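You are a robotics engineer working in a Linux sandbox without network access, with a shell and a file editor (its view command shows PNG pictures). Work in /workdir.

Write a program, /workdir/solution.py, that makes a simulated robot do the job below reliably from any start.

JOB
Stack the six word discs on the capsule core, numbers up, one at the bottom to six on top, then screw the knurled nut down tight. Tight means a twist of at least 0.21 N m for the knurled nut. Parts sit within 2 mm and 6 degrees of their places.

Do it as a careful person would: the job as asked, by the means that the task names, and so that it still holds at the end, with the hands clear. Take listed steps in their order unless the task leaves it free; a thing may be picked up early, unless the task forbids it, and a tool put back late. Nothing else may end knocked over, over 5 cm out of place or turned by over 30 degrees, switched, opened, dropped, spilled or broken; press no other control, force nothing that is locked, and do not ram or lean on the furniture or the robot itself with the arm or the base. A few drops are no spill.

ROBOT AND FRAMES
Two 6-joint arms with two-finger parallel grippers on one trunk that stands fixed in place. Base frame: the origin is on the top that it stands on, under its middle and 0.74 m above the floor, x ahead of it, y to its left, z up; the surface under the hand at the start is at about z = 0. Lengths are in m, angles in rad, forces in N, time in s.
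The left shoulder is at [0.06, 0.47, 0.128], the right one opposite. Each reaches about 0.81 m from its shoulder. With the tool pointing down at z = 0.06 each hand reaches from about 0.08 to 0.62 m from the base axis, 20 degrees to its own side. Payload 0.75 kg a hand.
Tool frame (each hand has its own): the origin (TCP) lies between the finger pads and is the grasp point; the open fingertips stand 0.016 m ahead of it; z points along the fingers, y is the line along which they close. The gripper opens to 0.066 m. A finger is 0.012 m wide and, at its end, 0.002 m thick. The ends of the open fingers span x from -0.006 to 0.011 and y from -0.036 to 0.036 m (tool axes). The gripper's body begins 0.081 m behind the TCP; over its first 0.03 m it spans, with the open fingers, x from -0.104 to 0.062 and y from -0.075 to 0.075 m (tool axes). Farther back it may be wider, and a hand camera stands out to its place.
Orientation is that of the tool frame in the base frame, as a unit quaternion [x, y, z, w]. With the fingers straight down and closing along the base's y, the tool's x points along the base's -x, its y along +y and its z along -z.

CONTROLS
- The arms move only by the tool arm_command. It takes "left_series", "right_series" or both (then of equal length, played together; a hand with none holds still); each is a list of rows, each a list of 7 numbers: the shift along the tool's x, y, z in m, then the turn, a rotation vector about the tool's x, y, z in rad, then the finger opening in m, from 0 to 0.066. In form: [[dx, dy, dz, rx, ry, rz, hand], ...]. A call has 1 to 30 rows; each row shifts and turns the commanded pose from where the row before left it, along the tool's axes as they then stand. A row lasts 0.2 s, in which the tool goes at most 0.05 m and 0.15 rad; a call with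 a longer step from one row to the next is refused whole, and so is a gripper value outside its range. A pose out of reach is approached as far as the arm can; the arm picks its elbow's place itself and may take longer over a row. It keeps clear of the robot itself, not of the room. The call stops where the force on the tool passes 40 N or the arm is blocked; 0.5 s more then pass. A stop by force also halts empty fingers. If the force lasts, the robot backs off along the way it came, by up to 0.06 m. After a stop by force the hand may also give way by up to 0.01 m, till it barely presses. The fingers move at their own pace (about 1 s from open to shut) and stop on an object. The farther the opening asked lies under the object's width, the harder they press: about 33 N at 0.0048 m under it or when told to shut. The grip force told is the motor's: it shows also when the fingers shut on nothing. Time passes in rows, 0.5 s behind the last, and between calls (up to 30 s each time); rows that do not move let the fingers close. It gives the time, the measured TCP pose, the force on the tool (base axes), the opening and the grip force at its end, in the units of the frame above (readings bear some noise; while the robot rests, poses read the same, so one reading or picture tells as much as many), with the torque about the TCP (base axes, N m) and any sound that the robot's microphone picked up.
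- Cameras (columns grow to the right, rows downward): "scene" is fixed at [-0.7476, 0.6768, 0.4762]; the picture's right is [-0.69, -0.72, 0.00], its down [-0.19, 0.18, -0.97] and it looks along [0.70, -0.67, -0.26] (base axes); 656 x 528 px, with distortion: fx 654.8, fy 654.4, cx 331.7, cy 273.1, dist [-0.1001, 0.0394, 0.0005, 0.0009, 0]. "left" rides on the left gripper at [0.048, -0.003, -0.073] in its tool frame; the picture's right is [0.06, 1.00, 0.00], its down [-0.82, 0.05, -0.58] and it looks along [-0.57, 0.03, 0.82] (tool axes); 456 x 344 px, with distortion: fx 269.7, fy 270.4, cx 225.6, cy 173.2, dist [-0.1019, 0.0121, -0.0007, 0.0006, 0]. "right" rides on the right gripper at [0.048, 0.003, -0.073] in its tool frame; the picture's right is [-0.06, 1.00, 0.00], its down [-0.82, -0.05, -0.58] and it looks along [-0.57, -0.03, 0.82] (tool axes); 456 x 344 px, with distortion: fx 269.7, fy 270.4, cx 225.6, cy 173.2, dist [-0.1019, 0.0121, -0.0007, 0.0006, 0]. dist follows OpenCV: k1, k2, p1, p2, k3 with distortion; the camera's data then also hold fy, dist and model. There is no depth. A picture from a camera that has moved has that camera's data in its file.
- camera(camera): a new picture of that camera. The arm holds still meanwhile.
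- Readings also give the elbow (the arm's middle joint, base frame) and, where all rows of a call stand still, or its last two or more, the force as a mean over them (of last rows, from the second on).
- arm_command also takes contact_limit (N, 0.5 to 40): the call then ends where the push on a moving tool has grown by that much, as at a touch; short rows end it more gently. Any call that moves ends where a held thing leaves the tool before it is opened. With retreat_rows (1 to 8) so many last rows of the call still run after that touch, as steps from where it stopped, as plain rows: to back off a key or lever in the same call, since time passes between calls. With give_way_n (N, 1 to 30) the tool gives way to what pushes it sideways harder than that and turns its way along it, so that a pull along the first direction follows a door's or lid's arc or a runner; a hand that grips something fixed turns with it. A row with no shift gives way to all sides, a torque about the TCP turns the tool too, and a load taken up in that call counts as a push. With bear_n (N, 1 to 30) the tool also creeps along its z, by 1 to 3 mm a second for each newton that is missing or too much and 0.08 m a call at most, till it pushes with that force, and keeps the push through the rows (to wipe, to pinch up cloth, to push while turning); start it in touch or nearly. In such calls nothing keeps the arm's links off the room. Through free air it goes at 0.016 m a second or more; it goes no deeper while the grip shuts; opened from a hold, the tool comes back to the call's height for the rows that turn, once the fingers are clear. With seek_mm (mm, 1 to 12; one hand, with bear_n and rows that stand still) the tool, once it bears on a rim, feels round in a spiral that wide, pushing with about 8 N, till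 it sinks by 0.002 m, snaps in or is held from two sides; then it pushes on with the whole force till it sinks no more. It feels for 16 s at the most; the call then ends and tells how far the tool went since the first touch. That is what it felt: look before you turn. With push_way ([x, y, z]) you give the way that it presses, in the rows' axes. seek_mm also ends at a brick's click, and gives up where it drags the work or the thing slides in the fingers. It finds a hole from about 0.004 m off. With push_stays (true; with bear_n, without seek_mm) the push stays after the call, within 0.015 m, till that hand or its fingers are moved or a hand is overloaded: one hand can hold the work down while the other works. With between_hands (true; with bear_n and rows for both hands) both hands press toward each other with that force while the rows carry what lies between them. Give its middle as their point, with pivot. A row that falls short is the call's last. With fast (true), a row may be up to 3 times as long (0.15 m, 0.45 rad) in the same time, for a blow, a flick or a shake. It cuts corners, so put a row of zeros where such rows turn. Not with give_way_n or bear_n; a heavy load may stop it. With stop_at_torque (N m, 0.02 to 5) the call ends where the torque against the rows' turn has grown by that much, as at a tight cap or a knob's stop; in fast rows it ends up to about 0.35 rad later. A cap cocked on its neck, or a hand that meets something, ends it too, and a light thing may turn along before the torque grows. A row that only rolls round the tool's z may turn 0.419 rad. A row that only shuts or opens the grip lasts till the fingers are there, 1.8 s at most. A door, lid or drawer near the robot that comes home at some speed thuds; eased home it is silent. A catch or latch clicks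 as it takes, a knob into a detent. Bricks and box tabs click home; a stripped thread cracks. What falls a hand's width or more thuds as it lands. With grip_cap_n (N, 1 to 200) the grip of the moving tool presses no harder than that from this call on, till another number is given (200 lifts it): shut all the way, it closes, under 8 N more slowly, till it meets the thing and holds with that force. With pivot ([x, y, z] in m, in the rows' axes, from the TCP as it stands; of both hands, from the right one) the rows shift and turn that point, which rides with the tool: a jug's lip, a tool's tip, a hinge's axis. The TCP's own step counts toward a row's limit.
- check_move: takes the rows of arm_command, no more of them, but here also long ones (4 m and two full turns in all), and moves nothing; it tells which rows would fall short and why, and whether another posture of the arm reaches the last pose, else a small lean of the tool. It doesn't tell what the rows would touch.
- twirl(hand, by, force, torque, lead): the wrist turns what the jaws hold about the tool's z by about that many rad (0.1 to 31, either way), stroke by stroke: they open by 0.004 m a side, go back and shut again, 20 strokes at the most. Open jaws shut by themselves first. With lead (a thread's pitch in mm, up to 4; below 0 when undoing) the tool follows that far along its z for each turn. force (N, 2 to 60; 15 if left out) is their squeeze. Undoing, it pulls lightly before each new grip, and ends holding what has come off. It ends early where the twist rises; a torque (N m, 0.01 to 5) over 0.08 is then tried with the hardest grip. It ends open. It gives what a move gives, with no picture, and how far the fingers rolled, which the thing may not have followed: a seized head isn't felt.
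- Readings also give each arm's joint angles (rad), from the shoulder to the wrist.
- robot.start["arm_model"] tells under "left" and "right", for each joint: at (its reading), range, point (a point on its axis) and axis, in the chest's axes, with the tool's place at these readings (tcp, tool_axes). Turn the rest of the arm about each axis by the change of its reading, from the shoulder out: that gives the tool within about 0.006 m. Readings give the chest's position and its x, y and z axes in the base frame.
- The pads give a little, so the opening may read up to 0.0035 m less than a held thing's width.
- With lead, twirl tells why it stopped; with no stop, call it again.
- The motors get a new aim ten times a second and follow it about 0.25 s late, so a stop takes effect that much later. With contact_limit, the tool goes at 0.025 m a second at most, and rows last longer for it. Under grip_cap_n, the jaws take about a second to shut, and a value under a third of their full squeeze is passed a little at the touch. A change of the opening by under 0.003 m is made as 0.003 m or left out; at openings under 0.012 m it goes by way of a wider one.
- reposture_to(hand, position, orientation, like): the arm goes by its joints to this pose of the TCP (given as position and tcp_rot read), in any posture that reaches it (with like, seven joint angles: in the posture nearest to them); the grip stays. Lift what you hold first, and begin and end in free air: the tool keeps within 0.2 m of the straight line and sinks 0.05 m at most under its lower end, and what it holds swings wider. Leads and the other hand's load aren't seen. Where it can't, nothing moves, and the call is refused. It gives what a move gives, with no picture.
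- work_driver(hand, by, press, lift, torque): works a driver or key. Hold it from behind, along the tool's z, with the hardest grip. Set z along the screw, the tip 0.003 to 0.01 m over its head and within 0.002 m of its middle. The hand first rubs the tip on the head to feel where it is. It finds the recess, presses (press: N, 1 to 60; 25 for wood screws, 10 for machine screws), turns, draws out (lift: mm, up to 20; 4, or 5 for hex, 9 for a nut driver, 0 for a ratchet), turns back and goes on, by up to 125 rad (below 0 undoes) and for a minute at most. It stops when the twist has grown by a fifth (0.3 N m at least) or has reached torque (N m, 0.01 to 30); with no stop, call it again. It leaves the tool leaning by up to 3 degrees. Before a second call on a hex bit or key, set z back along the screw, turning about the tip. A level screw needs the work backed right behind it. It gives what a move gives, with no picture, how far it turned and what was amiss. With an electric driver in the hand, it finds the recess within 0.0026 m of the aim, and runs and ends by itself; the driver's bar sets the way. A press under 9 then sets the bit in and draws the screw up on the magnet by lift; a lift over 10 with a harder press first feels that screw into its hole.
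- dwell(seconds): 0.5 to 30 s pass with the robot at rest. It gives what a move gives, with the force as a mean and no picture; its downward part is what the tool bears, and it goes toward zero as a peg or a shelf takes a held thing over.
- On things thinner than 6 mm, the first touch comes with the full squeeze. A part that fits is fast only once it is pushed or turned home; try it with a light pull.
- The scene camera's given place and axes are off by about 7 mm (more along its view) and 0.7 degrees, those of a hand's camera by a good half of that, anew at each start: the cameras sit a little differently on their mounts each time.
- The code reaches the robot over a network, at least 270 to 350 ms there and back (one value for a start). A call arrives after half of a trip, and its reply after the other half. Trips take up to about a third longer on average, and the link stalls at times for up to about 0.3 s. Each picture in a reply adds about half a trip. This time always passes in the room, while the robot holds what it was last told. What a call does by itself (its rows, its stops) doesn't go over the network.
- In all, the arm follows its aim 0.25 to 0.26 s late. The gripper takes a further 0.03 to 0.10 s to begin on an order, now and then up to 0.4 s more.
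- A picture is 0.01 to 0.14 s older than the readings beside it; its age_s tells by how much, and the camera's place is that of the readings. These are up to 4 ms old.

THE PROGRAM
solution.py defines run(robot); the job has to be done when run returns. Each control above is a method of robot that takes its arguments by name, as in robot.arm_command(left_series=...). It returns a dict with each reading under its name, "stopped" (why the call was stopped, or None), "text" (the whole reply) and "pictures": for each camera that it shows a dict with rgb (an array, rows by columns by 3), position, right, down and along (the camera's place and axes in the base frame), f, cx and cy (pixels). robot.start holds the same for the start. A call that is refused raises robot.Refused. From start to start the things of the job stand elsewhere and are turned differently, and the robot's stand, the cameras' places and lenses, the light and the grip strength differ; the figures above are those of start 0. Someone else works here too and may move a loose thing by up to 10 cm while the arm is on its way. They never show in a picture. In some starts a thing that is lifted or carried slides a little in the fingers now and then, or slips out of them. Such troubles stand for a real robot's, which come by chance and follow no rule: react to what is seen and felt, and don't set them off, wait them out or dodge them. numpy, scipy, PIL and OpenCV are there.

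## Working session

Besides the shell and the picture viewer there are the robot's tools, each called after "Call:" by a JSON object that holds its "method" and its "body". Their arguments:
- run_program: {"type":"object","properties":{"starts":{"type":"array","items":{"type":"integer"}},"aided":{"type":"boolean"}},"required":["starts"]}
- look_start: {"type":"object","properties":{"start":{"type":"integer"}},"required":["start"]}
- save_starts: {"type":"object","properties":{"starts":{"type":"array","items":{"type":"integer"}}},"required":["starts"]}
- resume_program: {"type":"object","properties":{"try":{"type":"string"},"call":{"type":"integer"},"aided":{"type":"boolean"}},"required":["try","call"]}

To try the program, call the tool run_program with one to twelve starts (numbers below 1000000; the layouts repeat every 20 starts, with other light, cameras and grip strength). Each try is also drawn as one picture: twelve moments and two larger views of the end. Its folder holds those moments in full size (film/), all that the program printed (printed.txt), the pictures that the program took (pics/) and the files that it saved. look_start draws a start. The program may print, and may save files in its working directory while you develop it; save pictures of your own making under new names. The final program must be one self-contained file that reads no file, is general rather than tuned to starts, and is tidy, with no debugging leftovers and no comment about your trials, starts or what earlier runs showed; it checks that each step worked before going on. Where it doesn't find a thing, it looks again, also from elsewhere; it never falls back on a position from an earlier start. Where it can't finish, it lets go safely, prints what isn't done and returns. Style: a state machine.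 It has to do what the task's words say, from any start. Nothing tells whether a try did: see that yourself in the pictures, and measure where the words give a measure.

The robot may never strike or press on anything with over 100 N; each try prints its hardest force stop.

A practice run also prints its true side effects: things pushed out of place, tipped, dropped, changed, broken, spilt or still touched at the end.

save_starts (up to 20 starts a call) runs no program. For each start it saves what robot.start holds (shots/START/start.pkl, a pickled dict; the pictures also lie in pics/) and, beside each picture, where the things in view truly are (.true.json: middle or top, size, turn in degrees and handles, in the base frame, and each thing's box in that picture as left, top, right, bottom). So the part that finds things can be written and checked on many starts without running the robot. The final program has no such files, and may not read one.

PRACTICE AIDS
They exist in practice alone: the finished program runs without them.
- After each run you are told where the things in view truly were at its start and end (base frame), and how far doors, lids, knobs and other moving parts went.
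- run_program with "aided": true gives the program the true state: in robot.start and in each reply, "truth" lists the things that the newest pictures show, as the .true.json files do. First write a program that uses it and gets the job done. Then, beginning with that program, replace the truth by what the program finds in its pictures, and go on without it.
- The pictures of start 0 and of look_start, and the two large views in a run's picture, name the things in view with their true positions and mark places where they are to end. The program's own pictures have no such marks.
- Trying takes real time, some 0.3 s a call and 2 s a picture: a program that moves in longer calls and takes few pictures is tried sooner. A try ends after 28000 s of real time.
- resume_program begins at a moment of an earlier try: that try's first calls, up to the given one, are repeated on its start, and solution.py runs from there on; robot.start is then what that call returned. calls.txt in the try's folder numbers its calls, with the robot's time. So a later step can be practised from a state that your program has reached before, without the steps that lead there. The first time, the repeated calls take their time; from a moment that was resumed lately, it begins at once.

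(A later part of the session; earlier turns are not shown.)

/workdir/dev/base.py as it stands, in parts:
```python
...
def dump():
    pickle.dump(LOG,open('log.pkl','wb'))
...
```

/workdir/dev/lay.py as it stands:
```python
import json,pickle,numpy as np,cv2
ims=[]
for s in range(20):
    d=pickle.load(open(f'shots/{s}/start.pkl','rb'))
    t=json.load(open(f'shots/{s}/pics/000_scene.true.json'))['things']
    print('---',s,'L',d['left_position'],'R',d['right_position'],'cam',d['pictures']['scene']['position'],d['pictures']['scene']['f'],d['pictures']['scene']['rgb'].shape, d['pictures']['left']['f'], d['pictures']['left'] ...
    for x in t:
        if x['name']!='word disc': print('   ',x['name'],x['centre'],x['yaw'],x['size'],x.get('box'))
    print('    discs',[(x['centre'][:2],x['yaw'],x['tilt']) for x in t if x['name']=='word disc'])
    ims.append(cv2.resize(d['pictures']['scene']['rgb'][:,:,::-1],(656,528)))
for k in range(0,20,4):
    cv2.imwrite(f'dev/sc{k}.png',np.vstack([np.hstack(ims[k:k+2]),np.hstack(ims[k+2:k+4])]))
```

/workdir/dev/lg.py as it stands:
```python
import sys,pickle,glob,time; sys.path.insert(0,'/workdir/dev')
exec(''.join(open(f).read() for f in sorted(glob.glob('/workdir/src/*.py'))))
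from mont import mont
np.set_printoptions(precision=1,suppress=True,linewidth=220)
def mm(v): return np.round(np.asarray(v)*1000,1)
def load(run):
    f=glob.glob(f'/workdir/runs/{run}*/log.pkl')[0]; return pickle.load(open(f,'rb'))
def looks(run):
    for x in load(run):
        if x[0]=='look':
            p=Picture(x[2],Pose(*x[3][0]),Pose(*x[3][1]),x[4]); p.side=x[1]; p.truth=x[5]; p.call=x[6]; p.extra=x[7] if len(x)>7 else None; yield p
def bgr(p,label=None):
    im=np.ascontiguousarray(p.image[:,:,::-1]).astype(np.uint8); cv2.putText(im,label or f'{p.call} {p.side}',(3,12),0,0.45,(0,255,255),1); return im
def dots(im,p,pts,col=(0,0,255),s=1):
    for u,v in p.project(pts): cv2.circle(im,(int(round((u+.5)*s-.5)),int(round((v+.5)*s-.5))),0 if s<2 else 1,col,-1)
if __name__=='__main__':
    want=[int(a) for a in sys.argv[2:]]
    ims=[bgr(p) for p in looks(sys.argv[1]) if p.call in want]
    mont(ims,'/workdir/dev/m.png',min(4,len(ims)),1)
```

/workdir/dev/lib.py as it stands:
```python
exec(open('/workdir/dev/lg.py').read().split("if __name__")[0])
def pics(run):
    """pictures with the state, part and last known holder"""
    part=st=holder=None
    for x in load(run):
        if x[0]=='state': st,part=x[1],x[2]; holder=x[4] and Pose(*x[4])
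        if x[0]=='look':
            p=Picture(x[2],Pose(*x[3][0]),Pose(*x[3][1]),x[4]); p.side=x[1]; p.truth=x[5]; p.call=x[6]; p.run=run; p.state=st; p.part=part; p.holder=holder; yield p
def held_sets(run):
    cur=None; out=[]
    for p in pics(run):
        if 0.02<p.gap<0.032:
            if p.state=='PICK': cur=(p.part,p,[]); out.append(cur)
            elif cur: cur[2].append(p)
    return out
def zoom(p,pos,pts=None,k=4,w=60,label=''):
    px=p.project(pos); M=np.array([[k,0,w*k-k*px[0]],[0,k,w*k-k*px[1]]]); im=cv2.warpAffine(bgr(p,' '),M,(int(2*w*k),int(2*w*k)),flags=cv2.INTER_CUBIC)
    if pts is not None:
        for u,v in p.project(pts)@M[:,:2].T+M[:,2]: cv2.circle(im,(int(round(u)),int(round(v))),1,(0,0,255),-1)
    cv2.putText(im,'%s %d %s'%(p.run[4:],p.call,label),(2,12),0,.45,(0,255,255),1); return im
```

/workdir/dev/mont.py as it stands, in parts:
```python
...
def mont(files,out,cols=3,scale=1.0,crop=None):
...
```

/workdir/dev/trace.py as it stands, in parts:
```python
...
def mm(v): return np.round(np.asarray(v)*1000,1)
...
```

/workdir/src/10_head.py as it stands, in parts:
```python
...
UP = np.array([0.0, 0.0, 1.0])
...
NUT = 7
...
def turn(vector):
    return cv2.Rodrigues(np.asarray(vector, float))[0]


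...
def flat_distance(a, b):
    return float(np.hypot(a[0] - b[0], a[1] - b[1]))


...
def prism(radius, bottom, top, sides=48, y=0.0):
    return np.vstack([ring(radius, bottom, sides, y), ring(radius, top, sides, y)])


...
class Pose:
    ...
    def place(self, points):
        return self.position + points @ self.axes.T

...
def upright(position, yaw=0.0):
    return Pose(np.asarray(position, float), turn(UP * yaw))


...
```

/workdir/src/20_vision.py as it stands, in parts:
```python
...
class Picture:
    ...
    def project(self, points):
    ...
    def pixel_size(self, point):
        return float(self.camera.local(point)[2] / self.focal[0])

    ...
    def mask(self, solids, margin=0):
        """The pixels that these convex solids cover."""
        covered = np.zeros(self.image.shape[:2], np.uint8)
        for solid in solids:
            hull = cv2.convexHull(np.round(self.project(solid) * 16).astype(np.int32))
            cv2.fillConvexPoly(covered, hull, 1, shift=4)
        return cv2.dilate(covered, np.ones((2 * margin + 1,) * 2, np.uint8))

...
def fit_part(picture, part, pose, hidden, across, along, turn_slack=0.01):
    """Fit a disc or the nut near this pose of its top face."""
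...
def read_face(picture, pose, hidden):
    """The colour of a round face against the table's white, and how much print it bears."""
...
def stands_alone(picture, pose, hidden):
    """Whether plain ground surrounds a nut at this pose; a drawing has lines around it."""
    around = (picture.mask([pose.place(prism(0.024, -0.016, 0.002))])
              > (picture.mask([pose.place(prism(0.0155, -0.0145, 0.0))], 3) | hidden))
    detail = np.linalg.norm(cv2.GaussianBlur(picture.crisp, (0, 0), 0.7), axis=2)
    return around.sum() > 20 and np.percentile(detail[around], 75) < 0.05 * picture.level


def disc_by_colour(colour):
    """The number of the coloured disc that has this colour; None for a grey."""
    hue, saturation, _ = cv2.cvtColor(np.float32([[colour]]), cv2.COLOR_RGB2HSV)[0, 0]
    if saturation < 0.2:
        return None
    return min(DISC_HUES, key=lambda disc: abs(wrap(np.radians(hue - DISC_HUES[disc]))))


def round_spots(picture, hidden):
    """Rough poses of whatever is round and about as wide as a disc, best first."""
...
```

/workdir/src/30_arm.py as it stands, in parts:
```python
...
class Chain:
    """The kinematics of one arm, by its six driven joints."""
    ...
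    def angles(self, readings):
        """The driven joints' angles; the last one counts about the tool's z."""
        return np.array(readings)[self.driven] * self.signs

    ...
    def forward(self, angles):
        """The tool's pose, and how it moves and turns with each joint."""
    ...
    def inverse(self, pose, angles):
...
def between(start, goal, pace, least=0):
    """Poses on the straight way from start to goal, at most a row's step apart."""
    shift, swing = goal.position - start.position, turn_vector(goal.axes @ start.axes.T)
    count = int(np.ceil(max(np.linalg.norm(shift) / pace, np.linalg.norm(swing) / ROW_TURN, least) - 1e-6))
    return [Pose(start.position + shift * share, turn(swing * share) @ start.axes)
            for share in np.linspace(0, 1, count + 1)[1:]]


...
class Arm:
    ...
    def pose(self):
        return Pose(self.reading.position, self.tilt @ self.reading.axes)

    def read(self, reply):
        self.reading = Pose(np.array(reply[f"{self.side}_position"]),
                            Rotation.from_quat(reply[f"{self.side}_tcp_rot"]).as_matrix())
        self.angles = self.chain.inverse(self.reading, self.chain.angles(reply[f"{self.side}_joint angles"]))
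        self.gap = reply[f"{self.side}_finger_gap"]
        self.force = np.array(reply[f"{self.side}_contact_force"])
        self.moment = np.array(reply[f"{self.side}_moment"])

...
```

```bash
cd /workdir; cat > dev/f4.py <<'EOF'
exec(open('/workdir/dev/lib.py').read())
import os
from multiprocessing import Pool
def work(run):
    rows=[]
    for p in pics(run):
        if not p.truth or p.gap<.04: continue
        if p.part<5 and p.call%3: continue
        hidden=p.fingers
        for pt in round_spots(p,hidden):
            if p.holder and flat_distance(pt,p.holder.position)<.03: continue
            depth=.17*np.linalg.norm(pt-p.camera.position)
            d=fit_part(p,6,upright(pt),hidden,.002,depth); dc,dm=read_face(p,d.pose,hidden)
            near=lambda t,f: np.linalg.norm(p.project(np.array(t['centre']))-p.project(f.pose.position))<max(25,.016/p.pixel_size(f.pose.position))
            T=[t['name'] for t in p.truth if t['name'] in('word disc','knurled nut') and near(t,d)]
            r=np.linalg.norm(d.pose.position-p.camera.position)
            row=dict(run=run,call=p.call,T=T,r=r,ds=d.support,dv=d.visible,dc=dc,dm=dm,dp=d.pose.position,n=disc_by_colour(dc))
            if not row['n']:
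                f=fit_part(p,NUT,upright(pt),hidden,.008,depth); c,m=read_face(p,f.pose,hidden)
                around=(p.mask([f.pose.place(prism(0.024,-0.016,0.002))])>(p.mask([f.pose.place(prism(0.0155,-0.0145,0.0))],3)|hidden))
                row.update(s=f.support,v=f.visible,c=c,m=m,p=f.pose.position,alone=stands_alone(p,f.pose,hidden),ground=np.percentile(p.image[around].mean(axis=1),25)/p.level if around.sum()>5 else 0)
                row['im']=zoom(p,f.pose.position,None,2,35,'') if f.support>.68 or (d.support>.7 and dm>.08) else None
            rows.append(row)
    return rows
runs=[os.path.basename(r) for r in sorted(glob.glob('/workdir/runs/01[789]_*'))]
cv2.setNumThreads(1)
with Pool(2) as P: rows=sum(P.map(work,runs,1),[])
pickle.dump(rows,open('/workdir/dev/spots.pkl','wb')); print(len(rows))
EOF
time OMP_NUM_THREADS=1 OPENBLAS_NUM_THREADS=1 python dev/f4.py
cat > dev/f5.py <<'EOF'
import pickle,numpy as np
R=pickle.load(open('/workdir/dev/spots.pkl','rb'))
pc=lambda v,q=(0,5,50,95,100): np.round(np.percentile(v,q)*100) if len(v) else None
for n in range(1,6):
    for lo,hi in((0,.13),(.13,.2),(.2,.3),(.3,.6)):
        S=[x for x in R if x['n']==n and 'word disc' in x['T'] and lo<x['r']<hi and x['ds']>.55 and x['dv']>.6]
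        print(n,lo,len(S),pc([x['dm'] for x in S]))
ok=lambda x: 's' in x and x['s']>.7 and x['v']>.6 and x['alone'] and x['c'].max()>.15 and -.006<x['p'][2]<.06
for name,S in(('true',[x for x in R if 's' in x and 'knurled nut' in x['T'] and x['v']>.6]),('false',[x for x in R if ok(x) and not x['T']])):
    print(name,len(S),'s',pc([x['s'] for x in S]),'c',pc([x['c'].max() for x in S]),'g',pc([x['ground'] for x in S]),'m',pc([x['m'] for x in S]),np.mean([x['alone'] for x in S]))
EOF
python dev/f5.py
```

```text
multiprocessing.pool.RemoteTraceback: 
"""
Traceback (most recent call last):
  File "/workdir/dev/f4.py", line 8, in work
    if p.part<5 and p.call%3: continue
       ^^^^^^^^
TypeError: '<' not supported between instances of 'NoneType' and 'int'
"""

The above exception was the direct cause of the following exception:

Traceback (most recent call last):
  File "/workdir/dev/f4.py", line 27, in <module>
    with Pool(2) as P: rows=sum(P.map(work,runs,1),[])
                                ~~~~~^^^^^^^^^^^^^
TypeError: '<' not supported between instances of 'NoneType' and 'int'

real	2m44.814s
user	4m46.023s
sys	0m1.687s
Traceback (most recent call last):
  File "/workdir/dev/f5.py", line 2, in <module>
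    R=pickle.load(open('/workdir/dev/spots.pkl','rb'))
                  ~~~~^^^^^^^^^^^^^^^^^^^^^^^^^^^^^^^
FileNotFoundError: [Errno 2] No such file or directory: '/workdir/dev/spots.pkl'
```

```bash
cd /workdir; sed -i 's/if p.part<5 and/if (p.part or 0)<5 and/' dev/f4.py; time OMP_NUM_THREADS=1 OPENBLAS_NUM_THREADS=1 python dev/f4.py; python dev/f5.py
```

```text
2395
1 0 5 [30. 30. 45. 48. 48.]
1 0.13 2 [32. 32. 33. 33. 33.]
1 0.2 5 [20. 20. 25. 26. 27.]
1 0.3 5 [11. 12. 16. 20. 20.]
2 0 7 [64. 65. 69. 75. 76.]
2 0.13 6 [29. 29. 46. 55. 55.]
2 0.2 18 [23. 25. 36. 42. 44.]
2 0.3 11 [14. 14. 22. 48. 59.]
3 0 6 [35. 36. 46. 64. 66.]
3 0.13 6 [29. 30. 45. 63. 65.]
3 0.2 18 [17. 18. 32. 41. 42.]
3 0.3 14 [13. 13. 22. 32. 32.]
4 0 8 [29. 29. 44. 49. 51.]
4 0.13 6 [28. 28. 35. 47. 47.]
4 0.2 19 [20. 20. 28. 32. 33.]
4 0.3 15 [16. 16. 20. 25. 25.]
5 0 19 [34. 34. 44. 51. 52.]
5 0.13 8 [31. 31. 38. 48. 49.]
5 0.2 22 [ 19.  21.  30. 160. 305.]
5 0.3 12 [10. 10. 17. 23. 24.]
true 101 s [ 58.  62.  86.  99. 100.] c [ 24.  36.  60. 136. 152.] g [ 16.  31.  70. 103. 108.] m [ 0.  1.  4. 10. 43.] 0.801980198019802
false 142 s [70. 70. 75. 84. 89.] c [19. 23. 30. 39. 50.] g [20. 23. 29. 39. 74.] m [ 2.  4. 16. 38. 89.] 1.0
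real	2m32.673s
user	4m19.083s
sys	0m1.558s
```

```bash
cd /workdir; cat > dev/f6.py <<'EOF'
exec(open('/workdir/dev/lib.py').read())
R=pickle.load(open('/workdir/dev/spots.pkl','rb'))
thr=lambda r: max(.25-.38*r,.09)
ok=lambda x: 's' in x and x['s']>.7 and x['v']>.6 and x['alone'] and x['c'].max()>.15 and -.006<x['p'][2]<.06 and x['m']<thr(x['r']) and max(x['ground'],x['c'].max())>.45
ims=[]
for x in R:
    tr='knurled nut' in x['T']
    if 's' in x and x['v']>.6 and tr!=bool(ok(x)) and 'word disc' not in x['T']:
        print(tr,x['run'],x['call'],'r%.2f s%.2f c%.2f g%.2f m%.2f'%(x['r'],x['s'],x['c'].max(),x['ground'],x['m']),x['alone'],mm(x['p']))
        if x['im'] is not None: ims.append(x['im'])
mont(ims[:60],'/workdir/dev/m.png',10,1)
print('false greys',[(x['run'],x['call'],round(x['r'],2),round(x['ds'],2),round(x['dm'],2),round(x['dc'].max(),2)) for x in R if not x['n'] and 'word disc' not in x['T'] and x['ds']>.7 and x['dm']>thr(x['r']) and x['dv']>.6 and -.02<x['dp'][2]<.048 and x['dc'].max()>.2])
EOF
python dev/f6.py
```

```text
True 017_start21 3 r0.44 s0.94 c0.26 g0.75 m0.43 False [311.5 -57.1 -39.2]
True 017_start21 45 r0.14 s0.67 c1.43 g0.51 m0.06 True [247.1 -62.4 -11.4]
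True 018_start0 327 r0.28 s0.68 c1.16 g1.06 m0.00 True [  44.  -241.9   -4.1]
True 018_start13 15 r0.32 s0.97 c0.49 g0.92 m0.05 False [162.2 -94.9  -5.3]
True 018_start13 96 r0.30 s0.93 c0.49 g0.94 m0.04 False [167.5 -87.3   6.8]
True 018_start13 181 r0.31 s0.93 c0.49 g0.91 m0.04 False [ 160.1 -102.3   -4.6]
True 018_start18 217 r0.12 s0.68 c1.36 g0.41 m0.04 True [ 314.9 -146.    33.9]
True 018_start18 217 r0.17 s0.62 c0.72 g0.34 m0.06 False [ 317.7 -158.6   35.3]
True 018_start18 232 r0.12 s0.68 c1.28 g0.36 m0.05 True [ 315.3 -147.6   34.6]
True 018_start18 232 r0.14 s0.64 c0.71 g0.33 m0.07 False [ 318.8 -157.7   36.8]
True 018_start18 257 r0.14 s0.66 c0.76 g0.32 m0.07 False [ 319.9 -157.1   35.5]
True 018_start18 284 r0.16 s0.66 c0.68 g0.31 m0.07 False [ 322.7 -156.7   34.8]
True 018_start5 300 r0.43 s0.99 c0.55 g0.96 m0.02 False [ 370.7 -237.9   18.7]
True 019_start0 297 r0.16 s0.58 c0.71 g0.30 m0.04 False [ 170.7 -160.6   37.5]
True 019_start0 307 r0.12 s0.61 c1.11 g0.37 m0.05 True [ 151.6 -158.9   -3.8]
False 019_start0 389 r0.15 s0.75 c0.41 g0.48 m0.08 True [ 176.5 -110.3   -5.8]
True 019_start13 308 r0.32 s0.95 c0.51 g0.96 m0.03 False [166.5 -90.6   5.5]
True 019_start13 339 r0.12 s0.62 c0.80 g0.39 m0.05 True [281.8  68.   36.3]
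True 019_start13 360 r0.16 s0.63 c0.82 g0.39 m0.04 True [282.5  68.5  33.3]
True 019_start13 377 r0.16 s0.63 c0.81 g0.36 m0.05 True [283.1  64.5  34.5]
True 019_start5 353 r0.18 s0.63 c0.93 g0.32 m0.04 False [ 268.4 -157.    38.9]
True 019_start5 360 r0.14 s0.65 c1.27 g0.43 m0.04 True [ 259.8 -151.3   27.7]
True 019_start5 360 r0.14 s0.59 c0.63 g0.31 m0.08 False [ 267.4 -161.8   33.1]
True 019_start5 368 r0.16 s0.63 c0.88 g0.31 m0.04 False [ 270.1 -157.    38. ]
false greys []
```

View /workdir/dev/m.png

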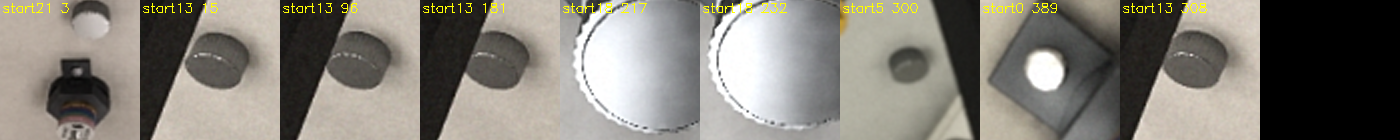

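```bash
cd /workdir; cat > dev/r1.py <<'EOF'
exec(open('/workdir/dev/lib.py').read())
s=pickle.load(open('/workdir/shots/5/start.pkl','rb'))
c=Chain(s['arm_model']['right'],np.array(s['chest position'])); print(np.round(c.lowest,2).tolist(),np.round(c.highest,2).tolist())
st=lambda lean: turn(UP*np.pi/2)@turn([0,-lean,0])@np.diag([-1.,1,-1])
q0=c.inverse(Pose(np.array([.24,-.38,.22]),st(0)),c.angles(s['right_joint angles']))
for z in(.008,.07,.17):
  print('z',z); print('     ',' '.join('%4d'%(x*100) for x in np.arange(-.06,.5,.03)))
  for y in np.arange(-.18,-.58,-.03):
    row=[]
    for x in np.arange(-.06,.5,.03):
        q=q0
        for P in between(Pose(np.array([.24,-.38,.22]),st(0)),Pose(np.array([x,y,z]),st(0)),.05): q=c.inverse(P,q)
        e=np.linalg.norm(c.forward(q)[0].position-[x,y,z]); r=np.minimum(q-c.lowest,c.highest-q)
        row.append('   -' if e>.001 else '%4d'%(r.min()*100) if r.min()>0 else '  j%d'%r.argmin())
    print('%5d'%round(y*100),' '.join(row))
EOF
python dev/r1.py; python dev/lay.py
```

```text
[-3.05, -1.82, 0.03, -3.05, -1.83, -3.05] [3.05, 1.22, 3.11, 3.05, 2.2, 3.05]
z 0.008
        -6   -3    0    3    6    9   12   15   18   21   24   26   30   33   36   38   42   45   48
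  -18   89   85   83   81   80   81   83   85   89   94  100   97   92   87   81   75   69   62   54
  -21   79   75   72   70   70   70   72   75   79   84   90   97   98   93   87   81   74   67   59
  -24   69   65   62   60   59   60   62   65   69   75   81   88   96   98   92   85   79   72   64
  -27   60   55   52   50   49   50   52   55   60   66   73   80   89   98   96   90   83   76   68
  -30   52   47   43   40   39   40   43   47   52   58   65   73   82   91  100   93   86   79   72
  -33   44   38   34   31   30   31   34   38   44   51   58   67   76   85   96   97   90   82   75
  -36   37   31   26   23   22   23   26   31   37   44   53   61   71   81   91   99   92   85   77
  -39   31   25   19   15   14   15   19   24   31   39   48   57   67   77   88   99   94   87   79
  -42   27   20   13    9    8    9   13   20   27   36   45   54   64   75   85   97   95   88   80
  -45    7   13   10    5    4    5   10   17   25   34   43   53   63   73   84   96   96   88   81
  -48   j0   j0   j0   j0   j5    5   10   16   24   33   43   52   63   73   84   95   96   89   81
  -51   j0   j1   j5   j5   j5    7   12   18   26   35   44   54   64   74   85   96   96   88   80
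  -54   j5   j5   j5   j5   j5   13   17   23   30   38   47   56   66   76   87   98   95   87   79
  -57   j5   j5   j5   j5   j5   20   23   29   35   43   51   60   69   79   90  100   93   85   78
z 0.07
        -6   -3    0    3    6    9   12   15   18   21   24   26   30   33   36   38   42   45   48
  -18   97   94   91   89   89   89   91   94   97  102  108  109  104   98   92   85   78   70   61
  -21   88   84   81   79   79   79   81   84   87   92   98  105  110  104   98   91   84   76   67
  -24   78   74   71   69   69   69   71   74   78   83   89   96  104  110  103   96   89   81   72
  -27   70   66   62   60   60   60   62   65   70   75   82   89   97  106  108  101   93   85   77
  -30   62   57   54   52   51   52   54   57   62   68   74   82   90   99  109  105   97   89   81
  -33   55   50   46   44   43   44   46   50   55   61   68   76   85   94  104  109  101   93   84
  -36   49   44   40   37   36   37   40   44   49   56   63   71   80   89   99  110  104   95   87
  -39   44   39   34   32   31   32   34   39   44   51   59   67   76   86   96  107  106   97   89
  -42   30   35   30   27   26   27   30   35   41   48   56   64   74   83   94  105  107   99   90
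  -45    7   13   23   25   24   25   28   33   39   46   54   63   72   82   92  103  108  100   91
  -48   j0   j0   j0   j0   j5   25   28   33   39   46   54   63   72   82   92  103  108  100   91
  -51   j0   j1   j5   j5   j5   26   29   34   40   47   55   64   73   83   93  104  108   99   90
  -54   j4   j5   j5   j5   j5   30   33   37   43   50   58   66   75   85   95  106  106   98   89
  -57   j5   j5   j5   j5   j5   20   38   42   47   54   61   70   78   88   98  109  104   96   87
z 0.17
        -6   -3    0    3    6    9   12   15   18   21   24   26   30   33   36   38   42   45   48
  -18   84   84   84   84   84   84   84   84   84   83   83   82   80   78   76   72   68   63   56
  -21   84   84   83   83   83   83   83   84   84   84   84   83   82   80   78   75   72   67   61
  -24   83   83   82   82   82   82   82   83   83   84   84   84   83   82   80   78   74   70   64
  -27   82   81   80   79   79   79   80   81   82   83   84   84   84   83   81   79   76   72   68
  -30   80   78   76   75   74   75   76   78   80   81   83   84   84   84   82   81   78   74   70
  -33   77   74   71   69   69   69   71   74   77   79   81   83   84   84   83   82   79   76   72
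  -36   65   69   66   63   62   63   65   69   73   77   80   82   83   84   84   82   80   77   73
  -39   50   63   59   55   53   55   59   64   70   74   78   81   83   84   84   83   81   78   74
  -42   30   41   52   46   43   46   52   60   67   72   77   80   83   84   84   83   81   79   75
  -45    7   13   23   38   32   38   48   57   65   71   76   80   82   84   84   83   81   79   75
  -48   j0   j0   j0   j0   19   36   47   56   64   71   76   80   82   84   84   83   82   79   75
  -51   j0   j4   j5   j5   j5   43   51   59   66   72   77   80   83   84   84   83   81   79   75
  -54   j5   j5   j5   j5   j5   31   57   63   69   74   78   81   83   84   84   83   81   78   74
  -57   j5   j5   j5   j5   j5   20   45   64   72   76   79   82   83   84   84   83   80   78   74
--- 0 L [0.3402, 0.0917, 0.2204] R [0.297, -0.1904, 0.2549] cam [-0.7476  0.6768  0.4762] 654.8 (528, 656, 3) 269.7 (344, 456, 3)
    knurled nut [0.052, -0.247, 0.007] 82.0 [0.028, 0.028, 0.014] [384, 335, 398, 346]
    capsule leaflet [0.381, -0.201, 0.133] -85.0 [0.42, 0.193, 0.265] [169, 188, 359, 349]
    capsule core [0.185, -0.15, 0.028] -90.0 [0.027, 0.031, 0.04] [302, 318, 312, 331]
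    disc stand [0.161, 0.086, 0.01] -92.0 [0.176, 0.112, 0.02] [161, 353, 279, 402]
    discs [([0.131, 0.087], -76.0, 0), ([0.189, 0.025], -94.0, 0), ([0.134, 0.147], -85.0, 0), ([0.194, 0.145], -112.0, 0), ([0.129, 0.027], -67.0, 0), ([0.191, 0.085], -103.0, 0)]
--- 1 L [0.4114, 0.3461, 0.2217] R [0.3484, -0.0582, 0.22] cam [-0.505   0.5103  0.3451] 618.1 (528, 656, 3) 269.7 (344, 456, 3)
    knurled nut [0.269, -0.144, 0.007] 97.0 [0.028, 0.028, 0.014] [412, 352, 428, 364]
    capsule core [0.285, -0.05, 0.028] -90.0 [0.027, 0.031, 0.04] [360, 340, 378, 361]
    capsule leaflet [0.519, -0.158, 0.133] -82.0 [0.42, 0.193, 0.265] [233, 191, 450, 358]
    disc stand [0.249, 0.17, 0.01] -101.0 [0.176, 0.112, 0.02] [187, 377, 327, 428]
    discs [([0.22, 0.175], -85.0, 0), ([0.267, 0.105], -103.0, 0), ([0.231, 0.234], -94.0, 0), ([0.29, 0.223], -121.0, 0), ([0.208, 0.117], -76.0, 0), ([0.279, 0.164], -112.0, 0)]
--- 2 L [0.3126, 0.3833, 0.3007] R [0.2889, 0.0003, 0.2198] cam [-0.3412 -0.5083  1.0192] 654.8 (528, 656, 3) 269.7 (344, 456, 3)
    knurled nut [0.141, -0.074, 0.007] 158.0 [0.028, 0.028, 0.014] [415, 413, 431, 431]
    capsule leaflet [0.376, 0.049, 0.133] -94.0 [0.42, 0.193, 0.265] [377, 158, 606, 422]
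    capsule core [0.185, 0.0, 0.028] -90.0 [0.027, 0.031, 0.04] [408, 369, 424, 386]
    disc stand [0.139, 0.187, 0.01] -92.0 [0.176, 0.112, 0.02] [292, 294, 387, 375]
    discs [([0.109, 0.188], -76.0, 0), ([0.167, 0.126], -94.0, 0), ([0.111, 0.248], -85.0, 0), ([0.171, 0.246], -112.0, 0), ([0.107, 0.128], -67.0, 0), ([0.169, 0.186], -103.0, 0)]
--- 3 L [0.3818, 0.4038, 0.2682] R [0.3958, -0.471, 0.2034] cam [-0.0973  0.7852  0.5367] 597.3 (528, 656, 3) 269.7 (344, 456, 3)
    knurled nut [0.231, -0.139, 0.007] -151.0 [0.028, 0.028, 0.014] [392, 270, 406, 284]
    boxed capsule kit [0.523, -0.417, 0.066] -89.0 [0.11, 0.07, 0.044] None
    boxed capsule kit [0.527, -0.42, 0.022] -90.0 [0.11, 0.07, 0.044] None
    boxed capsule kit [0.532, -0.543, 0.022] -88.0 [0.11, 0.07, 0.044] None
    disc stand [0.255, 0.247, 0.01] -72.0 [0.176, 0.112, 0.02] [216, 352, 313, 448]
    capsule leaflet [0.464, 0.116, 0.133] -86.0 [0.42, 0.193, 0.265] [62, 145, 317, 405]
    discs [([0.227, 0.238], -56.0, 0), ([0.302, 0.199], -74.0, 0), ([0.208, 0.295], -65.0, 0), ([0.265, 0.314], -92.0, 0), ([0.245, 0.181], -47.0, 0), ([0.284, 0.256], -83.0, 0)]
--- 4 L [0.3254, 0.1354, 0.2519] R [0.366, -0.1999, 0.2214] cam [-0.1635  0.5708  0.407 ] 631.5 (528, 656, 3) 269.7 (344, 456, 3)
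    knurled nut [0.253, -0.286, 0.007] -116.0 [0.028, 0.028, 0.014] [363, 300, 381, 314]
    capsule core [0.285, -0.1, 0.028] -90.0 [0.027, 0.031, 0.04] [283, 320, 303, 344]
    capsule leaflet [0.508, -0.033, 0.133] -87.0 [0.42, 0.193, 0.265] [28, 139, 273, 422]
    disc stand [0.25, 0.107, 0.01] -88.0 [0.176, 0.112, 0.02] [128, 384, 302, 489]
    discs [([0.22, 0.106], -72.0, 0), ([0.281, 0.048], -90.0, 0), ([0.218, 0.166], -81.0, 0), ([0.278, 0.168], -108.0, 0), ([0.221, 0.046], -63.0, 0), ([0.28, 0.108], -99.0, 0)]
--- 5 L [0.2872, 0.0213, 0.2195] R [0.2903, -0.3007, 0.3102] cam [-0.2634  0.4298  0.4857] 654.8 (528, 656, 3) 269.7 (344, 456, 3)
    knurled nut [0.372, -0.236, 0.007] 162.0 [0.028, 0.028, 0.014] [291, 298, 308, 313]
    disc stand [0.234, -0.007, 0.01] -60.0 [0.176, 0.112, 0.02] [183, 362, 314, 461]
    capsule core [0.285, -0.15, 0.028] -90.0 [0.027, 0.031, 0.04] [292, 318, 313, 343]
    capsule leaflet [0.525, -0.24, 0.133] -97.0 [0.42, 0.193, 0.265] [89, 109, 361, 344]
    discs [([0.208, -0.022], -44.0, 0), ([0.29, -0.045], -62.0, 0), ([0.179, 0.03], -53.0, 0), ([0.231, 0.06], -80.0, 0), ([0.238, -0.074], -35.0, 0), ([0.26, 0.008], -71.0, 0)]
--- 6 L [0.3172, 0.1547, 0.2447] R [0.3377, -0.1009, 0.2205] cam [-0.2986  0.5798  0.432 ] 652.9 (528, 656, 3) 269.7 (344, 456, 3)
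    knurled nut [0.19, -0.129, 0.007] 6.0 [0.028, 0.028, 0.014] [379, 354, 398, 370]
    capsule core [0.285, -0.05, 0.028] -90.0 [0.027, 0.031, 0.04] [293, 336, 313, 360]
    capsule leaflet [0.46, 0.062, 0.133] -87.0 [0.42, 0.193, 0.265] [24, 160, 304, 444]
    disc stand [0.223, 0.091, 0.01] -114.0 [0.176, 0.112, 0.02] [184, 382, 347, 462]
    discs [([0.196, 0.103], -98.0, 0), ([0.226, 0.024], -116.0, 0), ([0.221, 0.158], -107.0, 0), ([0.276, 0.133], -134.0, 0), ([0.171, 0.049], -89.0, 0), ([0.251, 0.079], -125.0, 0)]
--- 7 L [0.3307, 0.1212, 0.221] R [0.3226, -0.1413, 0.2206] cam [-0.2322  0.6169  0.3663] 654.8 (528, 656, 3) 269.7 (344, 456, 3)
    knurled nut [0.238, -0.355, 0.007] -22.0 [0.028, 0.028, 0.014] [428, 304, 445, 317]
    capsule core [0.235, -0.1, 0.028] -90.0 [0.027, 0.031, 0.04] [347, 331, 367, 355]
    disc stand [0.227, 0.12, 0.01] -83.0 [0.176, 0.112, 0.02] [166, 385, 335, 477]
    capsule leaflet [0.484, -0.015, 0.133] -100.0 [0.42, 0.193, 0.265] [84, 157, 332, 409]
    discs [([0.197, 0.117], -67.0, 0), ([0.264, 0.064], -85.0, 0), ([0.19, 0.176], -76.0, 0), ([0.25, 0.184], -103.0, 0), ([0.204, 0.057], -58.0, 0), ([0.257, 0.124], -94.0, 0)]
--- 8 L [0.3969, 0.252, 0.2211] R [0.3481, -0.0594, 0.2195] cam [-0.2319  0.6462  0.4313] 654.8 (528, 656, 3) 269.7 (344, 456, 3)
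    knurled nut [0.287, -0.267, 0.007] 88.0 [0.028, 0.028, 0.014] [387, 288, 403, 301]
    capsule leaflet [0.446, 0.008, 0.133] -98.0 [0.42, 0.193, 0.265] [109, 148, 352, 408]
    capsule core [0.235, -0.05, 0.028] -90.0 [0.027, 0.031, 0.04] [341, 324, 360, 348]
    disc stand [0.211, 0.169, 0.01] -109.0 [0.176, 0.112, 0.02] [174, 389, 354, 487]
    discs [([0.183, 0.178], -93.0, 0), ([0.22, 0.102], -111.0, 0), ([0.202, 0.235], -102.0, 0), ([0.258, 0.216], -129.0, 0), ([0.163, 0.121], -84.0, 0), ([0.239, 0.159], -120.0, 0)]
--- 9 L [0.2954, 0.1946, 0.296] R [0.2855, -0.0419, 0.2616] cam [-0.2287  0.6344  0.4642] 654.8 (528, 656, 3) 269.7 (344, 456, 3)
    knurled nut [0.258, -0.238, 0.007] -11.0 [0.028, 0.028, 0.014] [374, 296, 391, 309]
    capsule core [0.335, -0.05, 0.028] -90.0 [0.027, 0.031, 0.04] [269, 308, 287, 331]
    disc stand [0.24, 0.157, 0.01] -113.0 [0.176, 0.112, 0.02] [151, 377, 318, 469]
    capsule leaflet [0.561, -0.092, 0.133] -87.0 [0.42, 0.193, 0.265] [85, 127, 305, 358]
    discs [([0.213, 0.169], -97.0, 0), ([0.244, 0.09], -115.0, 0), ([0.236, 0.224], -106.0, 0), ([0.291, 0.2], -133.0, 0), ([0.189, 0.114], -88.0, 0), ([0.268, 0.145], -124.0, 0)]
--- 10 L [0.3374, 0.1027, 0.2513] R [0.3206, -0.1472, 0.2478] cam [-0.2156  0.6506  0.3231] 654.8 (528, 656, 3) 269.7 (344, 456, 3)
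    knurled nut [0.241, -0.335, 0.007] -27.0 [0.028, 0.028, 0.014] [363, 318, 379, 331]
    capsule leaflet [0.429, -0.099, 0.133] -99.0 [0.42, 0.193, 0.265] [83, 171, 327, 404]
    capsule core [0.235, -0.05, 0.028] -90.0 [0.027, 0.031, 0.04] [275, 346, 296, 371]
    disc stand [0.178, 0.117, 0.01] -74.0 [0.176, 0.112, 0.02] [166, 396, 316, 482]
    discs [([0.149, 0.109], -58.0, 0), ([0.223, 0.067], -76.0, 0), ([0.133, 0.166], -67.0, 0), ([0.19, 0.183], -94.0, 0), ([0.166, 0.051], -49.0, 0), ([0.207, 0.125], -85.0, 0)]
--- 11 L [0.3027, 0.1827, 0.2942] R [0.3303, -0.1219, 0.2211] cam [-0.5159  0.7913  0.5748] 654.8 (528, 656, 3) 269.7 (344, 456, 3)
    knurled nut [0.355, -0.138, 0.007] 91.0 [0.028, 0.028, 0.014] [315, 308, 328, 318]
    capsule core [0.335, -0.05, 0.028] -90.0 [0.027, 0.031, 0.04] [292, 310, 306, 327]
    capsule leaflet [0.542, -0.071, 0.133] -78.0 [0.42, 0.193, 0.265] [149, 165, 326, 349]
    disc stand [0.239, 0.092, 0.01] -110.0 [0.176, 0.112, 0.02] [222, 348, 340, 401]
    discs [([0.211, 0.102], -94.0, 0), ([0.247, 0.025], -112.0, 0), ([0.232, 0.159], -103.0, 0), ([0.288, 0.138], -130.0, 0), ([0.19, 0.046], -85.0, 0), ([0.267, 0.082], -121.0, 0)]
--- 12 L [0.3642, 0.2038, 0.2216] R [0.3356, -0.1094, 0.2204] cam [-0.3344  0.616   0.3392] 654.8 (528, 656, 3) 269.7 (344, 456, 3)
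    knurled nut [0.193, -0.114, 0.007] 125.0 [0.028, 0.028, 0.014] [383, 360, 402, 375]
    capsule core [0.285, -0.1, 0.028] -90.0 [0.027, 0.031, 0.04] [329, 331, 348, 352]
    capsule leaflet [0.492, 0.011, 0.133] -97.0 [0.42, 0.193, 0.265] [53, 177, 333, 403]
    disc stand [0.184, 0.096, 0.01] -109.0 [0.176, 0.112, 0.02] [214, 387, 382, 456]
    discs [([0.155, 0.106], -93.0, 0), ([0.192, 0.03], -111.0, 0), ([0.175, 0.163], -102.0, 0), ([0.232, 0.143], -129.0, 0), ([0.135, 0.05], -84.0, 0), ([0.212, 0.087], -120.0, 0)]
--- 13 L [0.3215, 0.2678, 0.2992] R [0.2891, 0.0036, 0.2196] cam [-0.234   0.6808  0.5113] 654.8 (528, 656, 3) 269.7 (344, 456, 3)
    knurled nut [0.173, -0.083, 0.007] -179.0 [0.028, 0.028, 0.014] [331, 326, 349, 343]
    capsule core [0.285, 0.05, 0.028] -90.0 [0.027, 0.031, 0.04] [219, 331, 239, 356]
    capsule leaflet [0.476, -0.021, 0.133] -87.0 [0.42, 0.193, 0.265] [23, 124, 275, 391]
    disc stand [0.174, 0.132, 0.01] -88.0 [0.176, 0.112, 0.02] [184, 370, 331, 469]
    discs [([0.144, 0.131], -72.0, 0), ([0.206, 0.073], -90.0, 0), ([0.142, 0.191], -81.0, 0), ([0.202, 0.193], -108.0, 0), ([0.146, 0.071], -63.0, 0), ([0.204, 0.133], -99.0, 0)]
--- 14 L [0.3382, 0.2453, 0.2221] R [0.2882, -0.0181, 0.2195] cam [-0.4751  0.5089  0.4626] 544.2 (528, 656, 3) 269.7 (344, 456, 3)
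    knurled nut [0.072, -0.201, 0.007] 11.0 [0.028, 0.028, 0.014] [405, 323, 421, 336]
    capsule core [0.235, 0.0, 0.028] -90.0 [0.027, 0.031, 0.04] [264, 314, 281, 334]
    capsule leaflet [0.429, 0.072, 0.133] -85.0 [0.42, 0.193, 0.265] [42, 168, 293, 378]
    disc stand [0.138, 0.138, 0.01] -72.0 [0.176, 0.112, 0.02] [173, 356, 301, 433]
    discs [([0.11, 0.128], -56.0, 0), ([0.185, 0.089], -74.0, 0), ([0.091, 0.186], -65.0, 0), ([0.148, 0.204], -92.0, 0), ([0.128, 0.071], -47.0, 0), ([0.167, 0.147], -83.0, 0)]
--- 15 L [0.3119, 0.1669, 0.283] R [0.3316, -0.1211, 0.2456] cam [-0.2119  0.6656  0.4797] 646.9 (528, 656, 3) 269.7 (344, 456, 3)
    knurled nut [0.234, -0.331, 0.007] -26.0 [0.028, 0.028, 0.014] [330, 264, 345, 276]
    capsule leaflet [0.411, -0.169, 0.133] -100.0 [0.42, 0.193, 0.265] [70, 116, 322, 355]
    capsule core [0.185, -0.1, 0.028] -90.0 [0.027, 0.031, 0.04] [295, 304, 313, 327]
    disc stand [0.16, 0.153, 0.01] -122.0 [0.176, 0.112, 0.02] [140, 382, 315, 484]
    discs [([0.134, 0.168], -106.0, 0), ([0.154, 0.086], -124.0, 0), ([0.166, 0.22], -115.0, 0), ([0.217, 0.188], -142.0, 0), ([0.103, 0.117], -97.0, 0), ([0.186, 0.137], -133.0, 0)]
--- 16 L [0.3196, 0.1497, 0.278] R [0.3376, -0.1011, 0.2207] cam [-0.3081 -0.6118  0.4532] 561.8 (528, 656, 3) 269.7 (344, 456, 3)
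    knurled nut [0.33, -0.16, 0.007] -115.0 [0.028, 0.028, 0.014] [473, 385, 492, 403]
    capsule core [0.285, -0.05, 0.028] -90.0 [0.027, 0.031, 0.04] [401, 352, 420, 373]
    capsule leaflet [0.519, -0.08, 0.133] -94.0 [0.42, 0.193, 0.265] [399, 184, 666, 403]
    disc stand [0.16, 0.111, 0.01] -86.0 [0.176, 0.112, 0.02] [243, 338, 350, 396]
    discs [([0.13, 0.109], -70.0, 0), ([0.194, 0.053], -88.0, 0), ([0.126, 0.168], -79.0, 0), ([0.186, 0.173], -106.0, 0), ([0.134, 0.049], -61.0, 0), ([0.19, 0.113], -97.0, 0)]
--- 17 L [0.3417, 0.0873, 0.2522] R [0.3122, -0.1645, 0.2219] cam [-0.3236  0.4611  0.4848] 614.4 (528, 656, 3) 269.7 (344, 456, 3)
    knurled nut [0.22, -0.28, 0.007] 87.0 [0.028, 0.028, 0.014] [365, 280, 381, 296]
    capsule leaflet [0.415, 0.0, 0.133] -75.0 [0.42, 0.193, 0.265] [-12, 115, 283, 417]
    capsule core [0.185, -0.1, 0.028] -90.0 [0.027, 0.031, 0.04] [306, 315, 327, 339]
    disc stand [0.148, 0.099, 0.01] -75.0 [0.176, 0.112, 0.02] [142, 370, 305, 493]
    discs [([0.119, 0.091], -59.0, 0), ([0.193, 0.049], -77.0, 0), ([0.103, 0.149], -68.0, 0), ([0.161, 0.165], -95.0, 0), ([0.135, 0.033], -50.0, 0), ([0.177, 0.107], -86.0, 0)]
--- 18 L [0.3267, 0.1319, 0.221] R [0.3119, -0.1661, 0.2888] cam [-0.1733  0.596   0.3006] 654.8 (528, 656, 3) 269.7 (344, 456, 3)
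    knurled nut [0.222, -0.153, 0.007] -108.0 [0.028, 0.028, 0.014] [353, 348, 374, 364]
    disc stand [0.249, 0.043, 0.01] -109.0 [0.176, 0.112, 0.02] [168, 370, 352, 447]
    capsule core [0.335, -0.15, 0.028] -90.0 [0.027, 0.031, 0.04] [284, 315, 303, 338]
    capsule leaflet [0.571, -0.2, 0.133] -102.0 [0.42, 0.193, 0.265] [51, 155, 321, 361]
    discs [([0.221, 0.053], -93.0, 0), ([0.258, -0.023], -111.0, 0), ([0.24, 0.11], -102.0, 0), ([0.297, 0.09], -129.0, 0), ([0.202, -0.004], -84.0, 0), ([0.278, 0.034], -120.0, 0)]
--- 19 L [0.3685, 0.1961, 0.221] R [0.3246, -0.1366, 0.2213] cam [-0.287  -0.5716  0.4936] 625.2 (528, 656, 3) 269.7 (344, 456, 3)
    knurled nut [0.305, -0.142, 0.007] 78.0 [0.028, 0.028, 0.014] [448, 398, 470, 418]
    capsule core [0.335, -0.05, 0.028] -90.0 [0.027, 0.031, 0.04] [413, 348, 434, 372]
    capsule leaflet [0.512, -0.065, 0.133] -89.0 [0.42, 0.193, 0.265] [370, 158, 615, 423]
    disc stand [0.224, 0.08, 0.01] -98.0 [0.176, 0.112, 0.02] [251, 337, 374, 408]
    discs [([0.194, 0.084], -82.0, 0), ([0.244, 0.016], -100.0, 0), ([0.203, 0.143], -91.0, 0), ([0.262, 0.134], -118.0, 0), ([0.185, 0.025], -73.0, 0), ([0.253, 0.075], -109.0, 0)]
```

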